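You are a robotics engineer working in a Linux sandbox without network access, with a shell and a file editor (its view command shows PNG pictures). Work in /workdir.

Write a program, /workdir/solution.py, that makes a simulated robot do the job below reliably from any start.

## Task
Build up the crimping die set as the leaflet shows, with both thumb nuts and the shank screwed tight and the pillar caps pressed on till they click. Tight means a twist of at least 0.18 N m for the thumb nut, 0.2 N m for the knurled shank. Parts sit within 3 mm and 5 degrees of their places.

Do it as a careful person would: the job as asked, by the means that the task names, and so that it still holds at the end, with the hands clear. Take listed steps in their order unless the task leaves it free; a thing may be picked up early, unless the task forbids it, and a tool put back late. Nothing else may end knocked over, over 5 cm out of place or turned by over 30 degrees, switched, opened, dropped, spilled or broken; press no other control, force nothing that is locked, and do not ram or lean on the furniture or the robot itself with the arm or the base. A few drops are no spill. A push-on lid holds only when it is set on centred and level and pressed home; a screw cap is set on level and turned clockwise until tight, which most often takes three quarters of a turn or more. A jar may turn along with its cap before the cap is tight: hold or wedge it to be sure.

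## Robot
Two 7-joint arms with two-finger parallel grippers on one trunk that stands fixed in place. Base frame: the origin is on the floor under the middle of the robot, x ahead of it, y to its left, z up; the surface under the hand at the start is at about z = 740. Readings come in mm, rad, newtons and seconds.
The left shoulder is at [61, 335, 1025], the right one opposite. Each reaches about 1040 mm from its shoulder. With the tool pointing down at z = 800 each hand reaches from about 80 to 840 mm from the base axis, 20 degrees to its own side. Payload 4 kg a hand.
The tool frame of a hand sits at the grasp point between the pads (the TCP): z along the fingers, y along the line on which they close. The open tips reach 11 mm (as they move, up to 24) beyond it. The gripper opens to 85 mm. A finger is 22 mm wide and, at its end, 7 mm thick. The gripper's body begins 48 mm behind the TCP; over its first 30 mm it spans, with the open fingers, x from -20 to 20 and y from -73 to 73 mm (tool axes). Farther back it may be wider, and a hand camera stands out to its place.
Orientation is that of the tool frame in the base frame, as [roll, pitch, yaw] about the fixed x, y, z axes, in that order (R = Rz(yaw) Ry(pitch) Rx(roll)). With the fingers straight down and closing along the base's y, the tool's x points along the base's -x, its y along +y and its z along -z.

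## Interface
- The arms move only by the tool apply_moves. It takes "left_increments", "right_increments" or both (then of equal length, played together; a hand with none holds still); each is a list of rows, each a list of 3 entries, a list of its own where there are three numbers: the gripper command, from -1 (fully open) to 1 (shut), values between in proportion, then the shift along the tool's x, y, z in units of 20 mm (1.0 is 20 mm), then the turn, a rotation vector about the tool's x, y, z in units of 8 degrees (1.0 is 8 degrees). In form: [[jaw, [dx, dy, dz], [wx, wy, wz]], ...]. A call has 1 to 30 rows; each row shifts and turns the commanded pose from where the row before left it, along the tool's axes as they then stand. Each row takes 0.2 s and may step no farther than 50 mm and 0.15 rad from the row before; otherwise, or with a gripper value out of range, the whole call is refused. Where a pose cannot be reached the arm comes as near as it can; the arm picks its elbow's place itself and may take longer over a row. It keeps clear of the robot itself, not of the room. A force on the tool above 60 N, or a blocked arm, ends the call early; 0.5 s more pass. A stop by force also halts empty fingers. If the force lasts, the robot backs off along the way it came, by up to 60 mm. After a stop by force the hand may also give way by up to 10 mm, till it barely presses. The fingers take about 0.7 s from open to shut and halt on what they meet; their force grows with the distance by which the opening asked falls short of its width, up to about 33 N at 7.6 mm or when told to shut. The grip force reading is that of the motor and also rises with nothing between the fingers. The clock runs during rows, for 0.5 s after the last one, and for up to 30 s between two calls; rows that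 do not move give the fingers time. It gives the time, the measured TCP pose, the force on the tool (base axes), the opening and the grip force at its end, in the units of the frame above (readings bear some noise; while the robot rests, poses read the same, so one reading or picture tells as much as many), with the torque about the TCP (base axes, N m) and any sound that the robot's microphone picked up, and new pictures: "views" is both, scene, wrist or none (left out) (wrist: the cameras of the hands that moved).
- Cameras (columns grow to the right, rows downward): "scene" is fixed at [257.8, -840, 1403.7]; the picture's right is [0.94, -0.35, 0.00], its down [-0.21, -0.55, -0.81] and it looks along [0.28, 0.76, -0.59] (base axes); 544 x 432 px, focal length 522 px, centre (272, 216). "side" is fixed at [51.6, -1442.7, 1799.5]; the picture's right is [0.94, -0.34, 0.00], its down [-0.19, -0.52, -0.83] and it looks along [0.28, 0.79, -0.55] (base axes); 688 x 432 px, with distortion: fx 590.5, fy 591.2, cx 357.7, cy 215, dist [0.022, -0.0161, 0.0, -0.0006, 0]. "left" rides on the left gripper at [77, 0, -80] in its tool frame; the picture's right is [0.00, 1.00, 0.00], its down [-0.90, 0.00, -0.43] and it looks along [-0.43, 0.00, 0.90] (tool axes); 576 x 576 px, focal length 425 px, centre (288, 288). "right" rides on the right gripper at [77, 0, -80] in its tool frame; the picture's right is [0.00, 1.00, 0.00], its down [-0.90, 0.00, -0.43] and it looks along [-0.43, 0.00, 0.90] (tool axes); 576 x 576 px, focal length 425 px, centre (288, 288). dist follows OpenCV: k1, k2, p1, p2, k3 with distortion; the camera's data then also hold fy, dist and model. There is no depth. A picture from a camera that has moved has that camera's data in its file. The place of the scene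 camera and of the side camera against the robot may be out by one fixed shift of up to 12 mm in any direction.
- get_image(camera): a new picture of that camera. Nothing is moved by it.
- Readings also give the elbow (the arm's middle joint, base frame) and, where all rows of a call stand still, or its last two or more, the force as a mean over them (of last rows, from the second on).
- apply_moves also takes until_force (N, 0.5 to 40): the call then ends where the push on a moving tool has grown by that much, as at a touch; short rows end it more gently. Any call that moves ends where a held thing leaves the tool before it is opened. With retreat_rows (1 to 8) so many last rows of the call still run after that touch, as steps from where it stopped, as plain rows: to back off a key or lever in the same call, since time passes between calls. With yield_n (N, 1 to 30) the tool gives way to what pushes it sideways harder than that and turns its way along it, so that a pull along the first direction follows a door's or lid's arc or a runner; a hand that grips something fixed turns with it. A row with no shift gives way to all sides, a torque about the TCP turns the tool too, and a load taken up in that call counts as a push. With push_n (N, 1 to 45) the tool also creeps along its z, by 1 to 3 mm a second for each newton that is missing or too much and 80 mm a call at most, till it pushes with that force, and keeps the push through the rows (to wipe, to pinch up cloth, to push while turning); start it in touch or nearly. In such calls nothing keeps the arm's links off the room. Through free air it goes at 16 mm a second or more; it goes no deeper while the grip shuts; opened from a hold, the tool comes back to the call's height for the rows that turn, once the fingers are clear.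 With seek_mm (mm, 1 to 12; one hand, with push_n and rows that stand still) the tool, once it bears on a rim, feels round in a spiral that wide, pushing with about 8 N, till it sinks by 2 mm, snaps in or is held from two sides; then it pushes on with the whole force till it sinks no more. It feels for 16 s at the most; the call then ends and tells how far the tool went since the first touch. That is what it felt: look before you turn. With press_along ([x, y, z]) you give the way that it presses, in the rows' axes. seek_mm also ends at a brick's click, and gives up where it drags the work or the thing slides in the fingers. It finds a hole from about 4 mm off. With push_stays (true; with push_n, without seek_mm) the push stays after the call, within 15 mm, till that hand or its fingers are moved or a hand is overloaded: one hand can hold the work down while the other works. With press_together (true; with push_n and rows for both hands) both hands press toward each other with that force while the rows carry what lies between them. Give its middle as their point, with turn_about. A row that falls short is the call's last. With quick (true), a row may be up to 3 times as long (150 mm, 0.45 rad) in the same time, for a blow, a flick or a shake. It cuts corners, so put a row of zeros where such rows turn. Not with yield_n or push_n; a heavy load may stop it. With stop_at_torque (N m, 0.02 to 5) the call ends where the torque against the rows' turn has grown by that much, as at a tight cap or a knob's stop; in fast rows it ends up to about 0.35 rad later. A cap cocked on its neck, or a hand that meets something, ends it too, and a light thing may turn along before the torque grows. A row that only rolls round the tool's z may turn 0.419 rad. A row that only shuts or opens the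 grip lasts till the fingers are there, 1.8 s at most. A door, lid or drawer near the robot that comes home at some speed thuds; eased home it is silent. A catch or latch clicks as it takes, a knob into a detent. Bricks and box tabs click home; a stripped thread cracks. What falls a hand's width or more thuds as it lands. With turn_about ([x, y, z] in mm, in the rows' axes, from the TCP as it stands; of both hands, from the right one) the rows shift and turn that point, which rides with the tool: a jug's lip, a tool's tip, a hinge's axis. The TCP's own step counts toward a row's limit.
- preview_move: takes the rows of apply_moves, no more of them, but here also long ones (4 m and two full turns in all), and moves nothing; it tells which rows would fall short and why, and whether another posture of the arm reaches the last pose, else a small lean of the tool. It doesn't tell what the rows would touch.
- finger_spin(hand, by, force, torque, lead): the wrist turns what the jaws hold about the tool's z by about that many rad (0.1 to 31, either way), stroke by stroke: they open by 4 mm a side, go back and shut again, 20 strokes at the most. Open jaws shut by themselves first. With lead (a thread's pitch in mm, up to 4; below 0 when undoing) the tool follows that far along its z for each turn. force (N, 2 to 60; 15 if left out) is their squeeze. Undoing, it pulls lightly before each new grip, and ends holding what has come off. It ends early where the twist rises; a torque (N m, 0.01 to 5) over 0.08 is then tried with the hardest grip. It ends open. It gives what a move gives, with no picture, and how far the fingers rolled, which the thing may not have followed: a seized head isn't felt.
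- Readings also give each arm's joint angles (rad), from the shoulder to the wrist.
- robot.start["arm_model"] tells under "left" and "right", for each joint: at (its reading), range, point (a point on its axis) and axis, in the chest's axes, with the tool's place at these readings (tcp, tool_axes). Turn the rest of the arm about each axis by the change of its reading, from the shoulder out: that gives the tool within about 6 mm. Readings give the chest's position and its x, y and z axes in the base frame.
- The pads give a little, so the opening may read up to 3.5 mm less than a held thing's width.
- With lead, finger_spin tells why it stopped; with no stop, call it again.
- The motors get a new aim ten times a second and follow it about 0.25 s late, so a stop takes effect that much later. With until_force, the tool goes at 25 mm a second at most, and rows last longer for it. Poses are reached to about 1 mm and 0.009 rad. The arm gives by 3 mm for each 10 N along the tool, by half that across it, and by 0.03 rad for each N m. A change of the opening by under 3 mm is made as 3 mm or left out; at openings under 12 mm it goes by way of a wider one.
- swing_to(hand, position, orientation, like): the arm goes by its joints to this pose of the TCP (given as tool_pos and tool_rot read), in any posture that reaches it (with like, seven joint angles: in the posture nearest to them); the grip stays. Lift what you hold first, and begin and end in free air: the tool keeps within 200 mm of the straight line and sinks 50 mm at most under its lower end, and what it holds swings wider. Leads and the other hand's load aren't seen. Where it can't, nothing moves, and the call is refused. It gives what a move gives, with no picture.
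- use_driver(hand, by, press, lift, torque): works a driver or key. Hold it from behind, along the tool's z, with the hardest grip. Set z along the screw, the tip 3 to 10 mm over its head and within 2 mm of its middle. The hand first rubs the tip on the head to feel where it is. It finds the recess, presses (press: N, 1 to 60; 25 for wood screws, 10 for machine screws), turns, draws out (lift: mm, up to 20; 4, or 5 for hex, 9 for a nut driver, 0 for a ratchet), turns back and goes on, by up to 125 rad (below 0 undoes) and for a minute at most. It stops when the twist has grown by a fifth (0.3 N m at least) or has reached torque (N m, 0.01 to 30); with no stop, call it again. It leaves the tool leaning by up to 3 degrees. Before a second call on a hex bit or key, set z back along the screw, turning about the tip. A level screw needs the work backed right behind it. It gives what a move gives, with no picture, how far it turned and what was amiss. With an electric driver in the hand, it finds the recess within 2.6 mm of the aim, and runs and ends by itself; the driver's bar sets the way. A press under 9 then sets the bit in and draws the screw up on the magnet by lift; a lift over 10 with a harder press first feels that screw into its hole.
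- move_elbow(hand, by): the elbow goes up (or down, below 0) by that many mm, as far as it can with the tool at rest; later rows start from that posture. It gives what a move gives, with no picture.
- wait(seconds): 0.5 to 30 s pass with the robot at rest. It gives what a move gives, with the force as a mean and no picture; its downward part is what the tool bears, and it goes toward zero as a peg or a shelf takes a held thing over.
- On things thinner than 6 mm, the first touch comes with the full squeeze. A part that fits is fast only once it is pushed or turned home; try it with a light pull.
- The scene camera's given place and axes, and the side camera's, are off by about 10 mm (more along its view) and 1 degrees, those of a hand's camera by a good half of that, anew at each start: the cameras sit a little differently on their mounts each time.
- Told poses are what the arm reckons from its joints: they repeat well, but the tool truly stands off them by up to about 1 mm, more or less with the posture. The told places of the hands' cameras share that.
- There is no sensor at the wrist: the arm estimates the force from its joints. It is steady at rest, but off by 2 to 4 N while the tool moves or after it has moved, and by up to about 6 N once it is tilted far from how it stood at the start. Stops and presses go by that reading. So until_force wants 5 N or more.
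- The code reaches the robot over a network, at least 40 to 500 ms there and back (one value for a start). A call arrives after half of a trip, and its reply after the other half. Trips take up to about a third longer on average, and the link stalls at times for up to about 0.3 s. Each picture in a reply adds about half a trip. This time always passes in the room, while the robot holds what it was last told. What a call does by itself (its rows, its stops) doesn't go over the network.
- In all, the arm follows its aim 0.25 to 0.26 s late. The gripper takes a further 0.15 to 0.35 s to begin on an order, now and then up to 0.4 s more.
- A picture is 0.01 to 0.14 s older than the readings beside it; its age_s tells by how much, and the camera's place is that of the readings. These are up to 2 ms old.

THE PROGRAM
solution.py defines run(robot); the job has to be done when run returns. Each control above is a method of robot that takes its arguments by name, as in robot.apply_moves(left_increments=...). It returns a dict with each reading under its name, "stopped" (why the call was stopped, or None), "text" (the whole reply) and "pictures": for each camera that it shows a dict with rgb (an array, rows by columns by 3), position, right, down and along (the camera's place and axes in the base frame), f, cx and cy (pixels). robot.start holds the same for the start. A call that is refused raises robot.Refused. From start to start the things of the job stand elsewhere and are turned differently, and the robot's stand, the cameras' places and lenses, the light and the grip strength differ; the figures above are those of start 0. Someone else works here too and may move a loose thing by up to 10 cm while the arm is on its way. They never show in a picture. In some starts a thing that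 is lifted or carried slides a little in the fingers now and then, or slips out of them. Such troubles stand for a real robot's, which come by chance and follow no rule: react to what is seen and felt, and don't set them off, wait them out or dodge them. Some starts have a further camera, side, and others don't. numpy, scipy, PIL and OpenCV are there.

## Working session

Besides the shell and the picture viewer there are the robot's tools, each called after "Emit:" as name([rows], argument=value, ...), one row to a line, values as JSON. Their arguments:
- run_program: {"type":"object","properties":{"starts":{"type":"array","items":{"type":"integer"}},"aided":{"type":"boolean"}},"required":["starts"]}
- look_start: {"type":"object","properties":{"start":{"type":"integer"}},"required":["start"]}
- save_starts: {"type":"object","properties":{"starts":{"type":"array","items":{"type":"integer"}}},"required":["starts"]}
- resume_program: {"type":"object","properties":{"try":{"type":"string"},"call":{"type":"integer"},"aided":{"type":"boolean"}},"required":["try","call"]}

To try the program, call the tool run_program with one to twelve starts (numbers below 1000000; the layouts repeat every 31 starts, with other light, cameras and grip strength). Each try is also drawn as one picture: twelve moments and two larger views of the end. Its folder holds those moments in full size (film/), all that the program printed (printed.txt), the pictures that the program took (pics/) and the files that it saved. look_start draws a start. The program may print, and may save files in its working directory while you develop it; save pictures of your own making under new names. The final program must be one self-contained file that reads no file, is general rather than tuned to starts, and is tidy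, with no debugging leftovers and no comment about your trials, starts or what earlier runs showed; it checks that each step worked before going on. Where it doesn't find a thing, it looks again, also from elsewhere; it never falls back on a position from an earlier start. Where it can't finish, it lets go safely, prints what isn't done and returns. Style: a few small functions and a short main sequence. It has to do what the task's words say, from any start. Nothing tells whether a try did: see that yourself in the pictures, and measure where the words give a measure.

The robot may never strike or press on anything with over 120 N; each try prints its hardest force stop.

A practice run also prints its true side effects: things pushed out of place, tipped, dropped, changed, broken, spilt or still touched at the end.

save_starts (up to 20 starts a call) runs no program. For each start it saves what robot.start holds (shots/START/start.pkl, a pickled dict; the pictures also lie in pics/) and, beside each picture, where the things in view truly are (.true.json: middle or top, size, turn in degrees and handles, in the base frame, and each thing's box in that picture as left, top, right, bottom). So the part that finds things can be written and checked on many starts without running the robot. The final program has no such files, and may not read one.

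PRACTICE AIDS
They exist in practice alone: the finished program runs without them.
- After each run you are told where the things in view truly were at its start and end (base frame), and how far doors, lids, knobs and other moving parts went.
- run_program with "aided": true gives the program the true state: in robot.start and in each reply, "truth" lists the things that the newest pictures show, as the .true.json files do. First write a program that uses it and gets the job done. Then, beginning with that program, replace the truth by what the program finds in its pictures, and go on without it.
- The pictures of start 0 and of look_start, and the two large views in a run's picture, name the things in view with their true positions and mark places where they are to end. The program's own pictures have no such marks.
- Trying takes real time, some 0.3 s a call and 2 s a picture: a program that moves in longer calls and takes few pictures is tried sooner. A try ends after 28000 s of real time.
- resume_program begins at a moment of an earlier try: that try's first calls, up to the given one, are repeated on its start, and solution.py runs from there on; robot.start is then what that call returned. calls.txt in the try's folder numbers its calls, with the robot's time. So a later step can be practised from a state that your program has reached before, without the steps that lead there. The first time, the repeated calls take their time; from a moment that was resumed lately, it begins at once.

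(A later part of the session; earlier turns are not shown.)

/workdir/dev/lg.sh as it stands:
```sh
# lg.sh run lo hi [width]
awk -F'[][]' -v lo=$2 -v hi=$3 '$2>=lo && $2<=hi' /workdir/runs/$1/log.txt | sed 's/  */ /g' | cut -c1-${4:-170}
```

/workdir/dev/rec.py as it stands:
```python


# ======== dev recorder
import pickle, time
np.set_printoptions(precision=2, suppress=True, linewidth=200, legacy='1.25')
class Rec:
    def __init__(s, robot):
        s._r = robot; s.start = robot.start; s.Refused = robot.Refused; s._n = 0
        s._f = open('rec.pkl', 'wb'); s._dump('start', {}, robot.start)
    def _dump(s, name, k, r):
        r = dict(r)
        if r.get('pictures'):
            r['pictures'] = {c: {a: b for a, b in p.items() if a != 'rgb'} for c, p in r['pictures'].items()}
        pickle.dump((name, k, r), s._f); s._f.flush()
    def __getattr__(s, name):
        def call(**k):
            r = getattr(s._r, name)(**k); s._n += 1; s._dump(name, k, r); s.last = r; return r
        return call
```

Emit:
run_program(starts=[28,60,30,31,32,33,35,36,38,40,43,44])

```text
start 28: the program ran to its end; ended at 2000 s after 1128 calls; force stops 0; side effects: none; picture: runs/030_start28/film.png
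truly, at the start (base frame, mm): brass strip guide middle [759.0, 134.0, 745.0], turned 92.0 degrees; punch plate middle [445.0, 21.0, 763.0], turned -32.0 degrees; backing plate middle [603.0, -218.0, 745.0], turned 25.0 degrees; grooved anvil middle [554.0, 355.0, 751.0], turned 118.0 degrees; blue die spring middle [788.0, 317.0, 762.0], turned -111.0 degrees; curling punch middle [499.0, -220.0, 763.0], turned 69.0 degrees; grooved anvil middle [709.0, -148.0, 751.0], turned -52.0 degrees; blue die spring middle [750.0, 274.0, 762.0], turned 180.0 degrees; curling punch middle [727.0, -79.0, 763.0], turned 63.0 degrees; thumb nut middle [579.0, 309.0, 747.0], turned -87.0 degrees; red pillar cap middle [793.0, -127.0, 749.0], turned -71.0 degrees; thumb nut middle [795.0, 27.0, 747.0], turned -120.0 degrees; red pillar cap middle [675.0, -389.0, 749.0], turned 74.0 degrees; knurled shank middle [728.0, 373.0, 756.0], turned 55.0 degrees
truly, at the end (base frame, mm): brass strip guide middle [635.0, -1.0, 765.0], turned 90.0 degrees; punch plate middle [685.0, -1.0, 828.0], turned -90.0 degrees; backing plate middle [684.0, -1.0, 834.0], turned 90.0 degrees; grooved anvil middle [685.0, 22.0, 763.0], turned 90.0 degrees; blue die spring middle [685.0, -71.0, 782.0], turned -142.0 degrees; grooved anvil middle [685.0, -22.0, 763.0], turned 90.0 degrees; blue die spring middle [686.0, 70.0, 782.0], turned 150.0 degrees; curling punch middle [685.0, -23.0, 806.0], turned -13.0 degrees; thumb nut middle [635.0, 40.0, 777.0], turned -109.0 degrees; red pillar cap middle [685.0, -70.0, 832.0], turned 4.0 degrees; thumb nut middle [635.0, -40.0, 777.0], turned 146.0 degrees; red pillar cap middle [685.0, 70.0, 832.0], turned 148.0 degrees; knurled shank middle [685.0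, 0.0, 855.0], turned -4.0 degrees
[1126] setbacks 1: The die set is built.

start 60: the program ran to its end; ended at 1695 s after 1054 calls; force stops 0; side effects: none; picture: runs/030_start60/film.png
truly, at the start (base frame, mm): brass strip guide middle [438.0, -85.0, 745.0], turned 172.0 degrees; punch plate middle [478.0, -548.0, 763.0], turned 90.0 degrees; backing plate middle [721.0, -158.0, 745.0], turned 62.0 degrees; grooved anvil middle [480.0, -26.0, 751.0], turned 14.0 degrees; blue die spring middle [711.0, -13.0, 762.0], turned 39.0 degrees; curling punch middle [594.0, -410.0, 763.0], turned 123.0 degrees; grooved anvil middle [721.0, 239.0, 751.0], turned 146.0 degrees; blue die spring middle [471.0, 174.0, 762.0], turned -98.0 degrees; curling punch middle [738.0, -248.0, 763.0], turned -42.0 degrees; thumb nut middle [816.0, 61.0, 747.0], turned 169.0 degrees; red pillar cap middle [535.0, -360.0, 749.0], turned -79.0 degrees; thumb nut middle [583.0, 170.0, 747.0], turned -30.0 degrees; red pillar cap middle [448.0, -252.0, 749.0], turned 42.0 degrees; knurled shank middle [716.0, 130.0, 756.0], turned -120.0 degrees
truly, at the end (base frame, mm): brass strip guide middle [586.0, -150.0, 765.0], turned -90.0 degrees; punch plate middle [635.0, -150.0, 828.0], turned -90.0 degrees; backing plate middle [634.0, -151.0, 834.0], turned 90.0 degrees; grooved anvil middle [635.0, -128.0, 763.0], turned -91.0 degrees; blue die spring middle [635.0, -221.0, 782.0], turned 24.0 degrees; curling punch middle [635.0, -129.0, 806.0], turned -118.0 degrees; grooved anvil middle [635.0, -172.0, 763.0], turned 90.0 degrees; blue die spring middle [635.0, -80.0, 782.0], turned -114.0 degrees; curling punch middle [635.0, -173.0, 806.0],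 turned -117.0 degrees; thumb nut middle [585.0, -190.0, 777.0], turned 102.0 degrees; red pillar cap middle [635.0, -80.0, 832.0], turned 11.0 degrees; thumb nut middle [585.0, -110.0, 777.0], turned -53.0 degrees; red pillar cap middle [635.0, -220.0, 832.0], turned 117.0 degrees; knurled shank middle [635.0, -150.0, 855.0], turned 173.0 degrees
[1052] setbacks 0: The die set is built.

start 30: the program ran to its end; ended at 1902 s after 1108 calls; force stops 0; side effects: none; picture: runs/030_start30/film.png
truly, at the start (base frame, mm): brass strip guide middle [497.0, 204.0, 745.0], turned -97.0 degrees; punch plate middle [412.0, -100.0, 763.0], turned 166.0 degrees; backing plate middle [587.0, -178.0, 745.0], turned 76.0 degrees; grooved anvil middle [617.0, 362.0, 751.0], turned 94.0 degrees; blue die spring middle [772.0, 125.0, 762.0], turned 70.0 degrees; curling punch middle [671.0, 12.0, 763.0], turned -37.0 degrees; grooved anvil middle [659.0, 447.0, 751.0], turned -108.0 degrees; blue die spring middle [493.0, 90.0, 762.0], turned -147.0 degrees; curling punch middle [818.0, -294.0, 763.0], turned 25.0 degrees; thumb nut middle [387.0, 285.0, 747.0], turned -135.0 degrees; red pillar cap middle [631.0, -268.0, 749.0], turned 132.0 degrees; thumb nut middle [753.0, 330.0, 747.0], turned 43.0 degrees; red pillar cap middle [764.0, -9.0, 749.0], turned 44.0 degrees; knurled shank middle [746.0, 216.0, 756.0], turned 33.0 degrees
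truly, at the end (base frame, mm): brass strip guide middle [586.0, 50.0, 765.0], turned -90.0 degrees; punch plate middle [635.0, 51.0, 828.0], turned 90.0 degrees; backing plate middle [634.0, 51.0, 834.0], turned 90.0 degrees; grooved anvil middle [636.0, 28.0, 763.0], turned -90.0 degrees; blue die spring middle [636.0, -20.0, 782.0], turned 55.0 degrees; curling punch middle [635.0, 73.0, 806.0], turned 69.0 degrees; grooved anvil middle [635.0, 72.0, 763.0], turned 91.0 degrees; blue die spring middle [636.0, 120.0, 782.0], turned -97.0 degrees; curling punch middle [635.0, 29.0, 806.0], turned 115.0 degrees; thumb nut middle [585.0, 90.0, 777.0], turned -138.0 degrees; red pillar cap middle [635.0, 120.0, 832.0], turned -158.0 degrees; thumb nut middle [585.0, 10.0, 777.0], turned -13.0 degrees; red pillar cap middle [635.0, -20.0, 832.0], turned 104.0 degrees; knurled shank middle [635.0, 51.0, 855.0], turned -14.0 degrees
[1106] setbacks 1: The die set is built.

start 31: the program ran to its end; ended at 2314 s after 1268 calls; force stops 0; side effects: none; picture: runs/030_start31/film.png
truly, at the start (base frame, mm): brass strip guide middle [682.0, 213.0, 745.0], turned 34.0 degrees; punch plate middle [349.0, -336.0, 763.0], turned -85.0 degrees; backing plate middle [601.0, -258.0, 745.0], turned 33.0 degrees; grooved anvil middle [462.0, -83.0, 751.0], turned -41.0 degrees; blue die spring middle [393.0, 166.0, 762.0], turned 107.0 degrees; curling punch middle [741.0, -21.0, 763.0], turned 37.0 degrees; grooved anvil middle [488.0, 109.0, 751.0], turned -89.0 degrees; blue die spring middle [664.0, 133.0, 762.0], turned 46.0 degrees; curling punch middle [508.0, -233.0, 763.0], turned 78.0 degrees; thumb nut middle [526.0, 46.0, 747.0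], turned -179.0 degrees; red pillar cap middle [733.0, -424.0, 749.0], turned 164.0 degrees; thumb nut middle [599.0, 87.0, 747.0], turned 149.0 degrees; red pillar cap middle [666.0, -496.0, 749.0], turned 20.0 degrees; knurled shank middle [745.0, 41.0, 756.0], turned -154.0 degrees
truly, at the end (base frame, mm): brass strip guide middle [585.0, -99.0, 765.0], turned -90.0 degrees; punch plate middle [635.0, -100.0, 828.0], turned 90.0 degrees; backing plate middle [634.0, -101.0, 834.0], turned 90.0 degrees; grooved anvil middle [635.0, -122.0, 763.0], turned 89.0 degrees; blue die spring middle [636.0, -29.0, 782.0], turned 77.0 degrees; curling punch middle [635.0, -123.0, 806.0], turned -95.0 degrees; grooved anvil middle [635.0, -78.0, 763.0], turned 90.0 degrees; blue die spring middle [636.0, -170.0, 782.0], turned 38.0 degrees; curling punch middle [635.0, -78.0, 806.0], turned 167.0 degrees; thumb nut middle [585.0, -60.0, 777.0], turned 139.0 degrees; red pillar cap middle [635.0, -170.0, 832.0], turned -92.0 degrees; thumb nut middle [585.0, -140.0, 777.0], turned 102.0 degrees; red pillar cap middle [635.0, -30.0, 832.0], turned 124.0 degrees; knurled shank middle [635.0, -100.0, 855.0], turned 164.0 degrees
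[1266] setbacks 3: The die set is built.

start 32: the program ran to its end; ended at 1936 s after 1134 calls; force stops 0; side effects: none; picture: runs/030_start32/film.png
truly, at the start (base frame, mm): brass strip guide middle [621.0, 277.0, 745.0], turned 130.0 degrees; punch plate middle [667.0, -435.0, 763.0], turned 74.0 degrees; backing plate middle [564.0, -222.0, 745.0], turned 60.0 degrees; grooved anvil middle [708.0, 9.0, 751.0], turned -153.0 degrees; blue die spring middle [480.0, 206.0, 762.0], turned 70.0 degrees; curling punch middle [756.0, -283.0, 763.0], turned -155.0 degrees; grooved anvil middle [543.0, 387.0, 751.0], turned 174.0 degrees; blue die spring middle [777.0, 116.0, 762.0], turned -104.0 degrees; curling punch middle [534.0, -78.0, 763.0], turned -148.0 degrees; thumb nut middle [487.0, -15.0, 747.0], turned -16.0 degrees; red pillar cap middle [459.0, -71.0, 749.0], turned -148.0 degrees; thumb nut middle [689.0, 451.0, 747.0], turned 167.0 degrees; red pillar cap middle [569.0, -335.0, 749.0], turned 80.0 degrees; knurled shank middle [724.0, 120.0, 756.0], turned -118.0 degrees
truly, at the end (base frame, mm): brass strip guide middle [585.0, 50.0, 765.0], turned 90.0 degrees; punch plate middle [635.0, 51.0, 828.0], turned 90.0 degrees; backing plate middle [634.0, 51.0, 834.0], turned 90.0 degrees; grooved anvil middle [635.0, 29.0, 763.0], turned -90.0 degrees; blue die spring middle [635.0, 120.0, 782.0], turned 70.0 degrees; curling punch middle [635.0, 28.0, 806.0], turned 130.0 degrees; grooved anvil middle [635.0, 72.0, 763.0], turned 91.0 degrees; blue die spring middle [636.0, -20.0, 782.0], turned -119.0 degrees; curling punch middle [635.0, 73.0, 806.0], turned 2.0 degrees; thumb nut middle [585.0, 10.0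, 777.0], turned -32.0 degrees; red pillar cap middle [635.0, 120.0, 832.0], turned 166.0 degrees; thumb nut middle [585.0, 90.0, 777.0], turned 131.0 degrees; red pillar cap middle [635.0, -20.0, 832.0], turned 166.0 degrees; knurled shank middle [635.0, 51.0, 855.0], turned -166.0 degrees
[1132] setbacks 1: The die set is built.

start 33: the program ran to its end; ended at 1527 s after 1003 calls; force stops 0; side effects: none; picture: runs/030_start33/film.png
truly, at the start (base frame, mm): brass strip guide middle [868.0, 274.0, 745.0], turned -10.0 degrees; punch plate middle [733.0, -26.0, 763.0], turned -113.0 degrees; backing plate middle [560.0, -161.0, 745.0], turned 129.0 degrees; grooved anvil middle [520.0, 31.0, 751.0], turned 30.0 degrees; blue die spring middle [759.0, 178.0, 762.0], turned -36.0 degrees; curling punch middle [448.0, -248.0, 763.0], turned -62.0 degrees; grooved anvil middle [441.0, -154.0, 751.0], turned 107.0 degrees; blue die spring middle [534.0, 247.0, 762.0], turned 39.0 degrees; curling punch middle [402.0, -295.0, 763.0], turned 77.0 degrees; thumb nut middle [463.0, 96.0, 747.0], turned 110.0 degrees; red pillar cap middle [667.0, -287.0, 749.0], turned 60.0 degrees; thumb nut middle [672.0, 210.0, 747.0], turned -69.0 degrees; red pillar cap middle [572.0, -323.0, 749.0], turned -7.0 degrees; knurled shank middle [645.0, 262.0, 756.0], turned -77.0 degrees
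truly, at the end (base frame, mm): brass strip guide middle [586.0, 0.0, 765.0], turned -90.0 degrees; punch plate middle [635.0, 0.0, 828.0], turned -90.0 degrees; backing plate middle [636.0, 1.0, 834.0], turned -90.0 degrees; grooved anvil middle [635.0, -21.0, 763.0], turned 90.0 degrees; blue die spring middle [635.0, -71.0, 782.0], turned -52.0 degrees; curling punch middle [635.0, 23.0, 806.0], turned 28.0 degrees; grooved anvil middle [636.0, 22.0, 763.0], turned 90.0 degrees; blue die spring middle [636.0, 70.0, 782.0], turned 24.0 degrees; curling punch middle [635.0, -22.0, 806.0], turned 2.0 degrees; thumb nut middle [585.0, 40.0, 777.0], turned 79.0 degrees; red pillar cap middle [635.0, -70.0, 832.0], turned 150.0 degrees; thumb nut middle [585.0, -40.0, 777.0], turned -117.0 degrees; red pillar cap middle [635.0, 70.0, 833.0], turned 83.0 degrees; knurled shank middle [635.0, 0.0, 855.0], turned -144.0 degrees
[1001] setbacks 0: The die set is built.

start 35: the program ran to its end; ended at 1738 s after 1082 calls; force stops 0; side effects: none; picture: runs/030_start35/film.png
truly, at the start (base frame, mm): brass strip guide middle [412.0, 235.0, 745.0], turned -18.0 degrees; punch plate middle [742.0, -34.0, 763.0], turned -65.0 degrees; backing plate middle [786.0, -282.0, 745.0], turned 37.0 degrees; grooved anvil middle [553.0, 214.0, 751.0], turned -79.0 degrees; blue die spring middle [513.0, 271.0, 762.0], turned -7.0 degrees; curling punch middle [562.0, -89.0, 763.0], turned 178.0 degrees; grooved anvil middle [713.0, 325.0, 751.0], turned 102.0 degrees; blue die spring middle [524.0, 323.0, 762.0], turned 32.0 degrees; curling punch middle [612.0, -123.0, 763.0], turned -111.0 degrees; thumb nut middle [720.0, 108.0, 747.0],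 turned 24.0 degrees; red pillar cap middle [462.0, -61.0, 749.0], turned -103.0 degrees; thumb nut middle [731.0, 380.0, 747.0], turned 19.0 degrees; red pillar cap middle [672.0, -314.0, 749.0], turned 48.0 degrees; knurled shank middle [428.0, 92.0, 756.0], turned 87.0 degrees
truly, at the end (base frame, mm): brass strip guide middle [585.0, 51.0, 765.0], turned -90.0 degrees; punch plate middle [635.0, 51.0, 828.0], turned -90.0 degrees; backing plate middle [634.0, 50.0, 834.0], turned 90.0 degrees; grooved anvil middle [635.0, 72.0, 763.0], turned -90.0 degrees; blue die spring middle [635.0, -19.0, 782.0], turned -37.0 degrees; curling punch middle [635.0, 73.0, 806.0], turned -33.0 degrees; grooved anvil middle [635.0, 28.0, 763.0], turned -90.0 degrees; blue die spring middle [635.0, 121.0, 782.0], turned -13.0 degrees; curling punch middle [635.0, 28.0, 806.0], turned 159.0 degrees; thumb nut middle [585.0, 10.0, 777.0], turned -17.0 degrees; red pillar cap middle [635.0, 120.0, 832.0], turned -149.0 degrees; thumb nut middle [585.0, 90.0, 777.0], turned -4.0 degrees; red pillar cap middle [635.0, -20.0, 832.0], turned 138.0 degrees; knurled shank middle [635.0, 51.0, 855.0], turned 50.0 degrees
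[1080] setbacks 1: The die set is built.

start 36: the program ran to its end; ended at 1900 s after 1087 calls; force stops 0; side effects: none; picture: runs/030_start36/film.png
truly, at the start (base frame, mm): brass strip guide middle [727.0, 136.0, 745.0], turned -26.0 degrees; punch plate middle [504.0, -254.0, 763.0], turned 60.0 degrees; backing plate middle [540.0, -404.0, 745.0], turned -2.0 degrees; grooved anvil middle [478.0, -127.0, 751.0], turned -50.0 degrees; blue die spring middle [489.0, -73.0, 762.0], turned -65.0 degrees; curling punch middle [736.0, 17.0, 763.0], turned -75.0 degrees; grooved anvil middle [627.0, 199.0, 751.0], turned -94.0 degrees; blue die spring middle [438.0, 21.0, 762.0], turned -164.0 degrees; curling punch middle [527.0, -123.0, 763.0], turned 79.0 degrees; thumb nut middle [772.0, 333.0, 747.0], turned 52.0 degrees; red pillar cap middle [632.0, -344.0, 749.0], turned -42.0 degrees; thumb nut middle [637.0, 265.0, 747.0], turned 43.0 degrees; red pillar cap middle [703.0, -451.0, 749.0], turned -173.0 degrees; knurled shank middle [704.0, 263.0, 756.0], turned -106.0 degrees
truly, at the end (base frame, mm): brass strip guide middle [585.0, -50.0, 765.0], turned -90.0 degrees; punch plate middle [635.0, -50.0, 828.0], turned 90.0 degrees; backing plate middle [634.0, -50.0, 834.0], turned 90.0 degrees; grooved anvil middle [635.0, -28.0, 763.0], turned -90.0 degrees; blue die spring middle [636.0, 20.0, 782.0], turned -51.0 degrees; curling punch middle [635.0, -72.0, 806.0], turned -135.0 degrees; grooved anvil middle [635.0, -72.0, 763.0], turned 90.0 degrees; blue die spring middle [635.0, -121.0, 782.0], turned 166.0 degrees; curling punch middle [635.0, -27.0, 806.0], turned 154.0 degrees; thumb nut middle [585.0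, -90.0, 777.0], turned -67.0 degrees; red pillar cap middle [635.0, 20.0, 832.0], turned 48.0 degrees; thumb nut middle [585.0, -10.0, 777.0], turned 10.0 degrees; red pillar cap middle [635.0, -120.0, 832.0], turned -68.0 degrees; knurled shank middle [635.0, -50.0, 855.0], turned -176.0 degrees
[1085] setbacks 1: The die set is built.

start 38: the program ran to its end; ended at 2142 s after 1084 calls; force stops 0; side effects: none; picture: runs/030_start38/film.png
truly, at the start (base frame, mm): brass strip guide middle [706.0, 327.0, 745.0], turned 89.0 degrees; punch plate middle [529.0, -300.0, 763.0], turned 83.0 degrees; backing plate middle [470.0, -117.0, 745.0], turned -167.0 degrees; grooved anvil middle [409.0, 85.0, 751.0], turned -85.0 degrees; blue die spring middle [747.0, 200.0, 762.0], turned -23.0 degrees; curling punch middle [753.0, -258.0, 763.0], turned -149.0 degrees; grooved anvil middle [578.0, 390.0, 751.0], turned -159.0 degrees; blue die spring middle [575.0, 147.0, 762.0], turned -143.0 degrees; curling punch middle [643.0, -192.0, 763.0], turned 25.0 degrees; thumb nut middle [507.0, 20.0, 747.0], turned -44.0 degrees; red pillar cap middle [730.0, -390.0, 749.0], turned 110.0 degrees; thumb nut middle [442.0, 244.0, 747.0], turned 79.0 degrees; red pillar cap middle [436.0, -175.0, 749.0], turned -44.0 degrees; knurled shank middle [431.0, 25.0, 756.0], turned 43.0 degrees
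truly, at the end (base frame, mm): brass strip guide middle [585.0, 0.0, 765.0], turned -90.0 degrees; punch plate middle [635.0, 0.0, 828.0], turned 90.0 degrees; backing plate middle [636.0, 0.0, 834.0], turned -90.0 degrees; grooved anvil middle [635.0, -21.0, 763.0], turned -90.0 degrees; blue die spring middle [635.0, -70.0, 782.0], turned -38.0 degrees; curling punch middle [635.0, -23.0, 806.0], turned 136.0 degrees; grooved anvil middle [635.0, 22.0, 763.0], turned 89.0 degrees; blue die spring middle [635.0, 70.0, 782.0], turned -157.0 degrees; curling punch middle [636.0, 22.0, 806.0], turned 115.0 degrees; thumb nut middle [585.0, 40.0, 777.0], turned -66.0 degrees; red pillar cap middle [635.0, -70.0, 832.0], turned -162.0 degrees; thumb nut middle [585.0, -40.0, 777.0], turned 47.0 degrees; red pillar cap middle [635.0, 70.0, 832.0], turned -74.0 degrees; knurled shank middle [635.0, 0.0, 855.0], turned 2.0 degrees
[1082] setbacks 1: The die set is built.

start 40: the program ran to its end; ended at 2043 s after 1100 calls; force stops 0; side effects: none; picture: runs/030_start40/film.png
truly, at the start (base frame, mm): brass strip guide middle [674.0, 200.0, 745.0], turned -71.0 degrees; punch plate middle [603.0, -321.0, 763.0], turned 49.0 degrees; backing plate middle [710.0, -128.0, 745.0], turned 81.0 degrees; grooved anvil middle [412.0, 100.0, 751.0], turned 103.0 degrees; blue die spring middle [748.0, 14.0, 762.0], turned 15.0 degrees; curling punch middle [733.0, -33.0, 763.0], turned -124.0 degrees; grooved anvil middle [680.0, 83.0, 751.0], turned -155.0 degrees; blue die spring middle [514.0, 53.0, 762.0], turned 80.0 degrees; curling punch middle [464.0, -36.0, 763.0], turned 111.0 degrees; thumb nut middle [552.0, 285.0, 747.0],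 turned 74.0 degrees; red pillar cap middle [669.0, -442.0, 749.0], turned 114.0 degrees; thumb nut middle [385.0, 255.0, 747.0], turned -165.0 degrees; red pillar cap middle [428.0, -346.0, 749.0], turned -165.0 degrees; knurled shank middle [503.0, 197.0, 756.0], turned 176.0 degrees; crimping die set leaflet middle [917.0, -104.0, 873.0], turned -86.0 degrees
truly, at the end (base frame, mm): brass strip guide middle [585.0, -50.0, 765.0], turned -90.0 degrees; punch plate middle [635.0, -50.0, 828.0], turned 90.0 degrees; backing plate middle [634.0, -49.0, 834.0], turned 90.0 degrees; grooved anvil middle [636.0, -28.0, 763.0], turned 90.0 degrees; blue die spring middle [636.0, -119.0, 782.0], turned -8.0 degrees; curling punch middle [635.0, -72.0, 806.0], turned 116.0 degrees; grooved anvil middle [635.0, -72.0, 763.0], turned -91.0 degrees; blue die spring middle [636.0, 20.0, 782.0], turned 82.0 degrees; curling punch middle [635.0, -27.0, 806.0], turned -175.0 degrees; thumb nut middle [585.0, -90.0, 777.0], turned -1.0 degrees; red pillar cap middle [635.0, -120.0, 832.0], turned -142.0 degrees; thumb nut middle [585.0, -10.0, 777.0], turned 155.0 degrees; red pillar cap middle [635.0, 20.0, 833.0], turned -75.0 degrees; knurled shank middle [635.0, -50.0, 855.0], turned 130.0 degrees
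[1098] setbacks 1: The die set is built.

start 43: the program ran to its end; ended at 1615 s after 1027 calls; force stops 0; side effects: none; picture: runs/030_start43/film.png
truly, at the start (base frame, mm): brass strip guide middle [311.0, 291.0, 745.0], turned 75.0 degrees; punch plate middle [490.0, -161.0, 763.0], turned 46.0 degrees; backing plate middle [508.0, -374.0, 745.0], turned -123.0 degrees; grooved anvil middle [488.0, 40.0, 751.0], turned 122.0 degrees; blue die spring middle [690.0, 29.0, 762.0], turned 45.0 degrees; curling punch middle [649.0, -114.0, 763.0], turned -56.0 degrees; grooved anvil middle [465.0, 297.0, 751.0], turned -100.0 degrees; blue die spring middle [725.0, 427.0, 762.0], turned 15.0 degrees; curling punch middle [625.0, -321.0, 763.0], turned 31.0 degrees; thumb nut middle [526.0, 92.0, 747.0], turned -48.0 degrees; red pillar cap middle [701.0, -78.0, 749.0], turned 120.0 degrees; thumb nut middle [764.0, 256.0, 747.0], turned -41.0 degrees; red pillar cap middle [621.0, -179.0, 749.0], turned 112.0 degrees; knurled shank middle [670.0, 227.0, 756.0], turned 144.0 degrees; crimping die set leaflet middle [922.0, -80.0, 873.0], turned -90.0 degrees
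truly, at the end (base frame, mm): brass strip guide middle [586.0, 49.0, 765.0], turned 90.0 degrees; punch plate middle [635.0, 50.0, 828.0], turned 90.0 degrees; backing plate middle [636.0, 50.0, 834.0], turned -91.0 degrees; grooved anvil middle [636.0, 72.0, 763.0], turned 90.0 degrees; blue die spring middle [635.0, -21.0, 782.0], turned 39.0 degrees; curling punch middle [635.0, 28.0, 806.0], turned -146.0 degrees; grooved anvil middle [635.0, 28.0, 763.0], turned -91.0 degrees; blue die spring middle [636.0, 120.0, 782.0], turned -15.0 degrees; curling punch middle [636.0, 72.0, 806.0], turned 136.0 degrees; thumb nut middle [585.0, 90.0, 777.0], turned -60.0 degrees; red pillar cap middle [635.0, -20.0, 832.0], turned -150.0 degrees; thumb nut middle [585.0, 10.0, 777.0], turned -107.0 degrees; red pillar cap middle [635.0, 120.0, 832.0], turned 172.0 degrees; knurled shank middle [635.0, 50.0, 855.0], turned 88.0 degrees
[1025] setbacks 0: The die set is built.

start 44: the program ran to its end; ended at 1644 s after 1012 calls; force stops 0; side effects: none; picture: runs/030_start44/film.png
truly, at the start (base frame, mm): brass strip guide middle [622.0, 194.0, 745.0], turned 18.0 degrees; punch plate middle [482.0, -95.0, 763.0], turned -129.0 degrees; backing plate middle [644.0, -202.0, 745.0], turned -44.0 degrees; grooved anvil middle [563.0, 262.0, 751.0], turned 135.0 degrees; blue die spring middle [816.0, 350.0, 762.0], turned 66.0 degrees; curling punch middle [752.0, 17.0, 763.0], turned 55.0 degrees; grooved anvil middle [511.0, 37.0, 751.0], turned 4.0 degrees; blue die spring middle [427.0, 381.0, 762.0], turned 79.0 degrees; curling punch middle [609.0, -340.0, 763.0], turned -166.0 degrees; thumb nut middle [623.0, 277.0, 747.0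], turned 174.0 degrees; red pillar cap middle [832.0, -170.0, 749.0], turned -58.0 degrees; thumb nut middle [737.0, 134.0, 747.0], turned 123.0 degrees; red pillar cap middle [551.0, -255.0, 749.0], turned -91.0 degrees; knurled shank middle [406.0, 153.0, 756.0], turned 131.0 degrees
truly, at the end (base frame, mm): brass strip guide middle [636.0, 0.0, 765.0], turned -90.0 degrees; punch plate middle [685.0, 0.0, 828.0], turned -90.0 degrees; backing plate middle [684.0, 0.0, 834.0], turned 90.0 degrees; grooved anvil middle [685.0, -22.0, 763.0], turned -89.0 degrees; blue die spring middle [685.0, -69.0, 782.0], turned 37.0 degrees; curling punch middle [684.0, -22.0, 806.0], turned -20.0 degrees; grooved anvil middle [686.0, 22.0, 763.0], turned -90.0 degrees; blue die spring middle [686.0, 71.0, 782.0], turned 51.0 degrees; curling punch middle [685.0, 22.0, 806.0], turned -91.0 degrees; thumb nut middle [635.0, 40.0, 777.0], turned 143.0 degrees; red pillar cap middle [685.0, -70.0, 832.0], turned 17.0 degrees; thumb nut middle [635.0, -40.0, 777.0], turned 61.0 degrees; red pillar cap middle [685.0, 70.0, 832.0], turned -137.0 degrees; knurled shank middle [685.0, 0.0, 855.0], turned 64.0 degrees
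[1010] setbacks 0: The die set is built.
```

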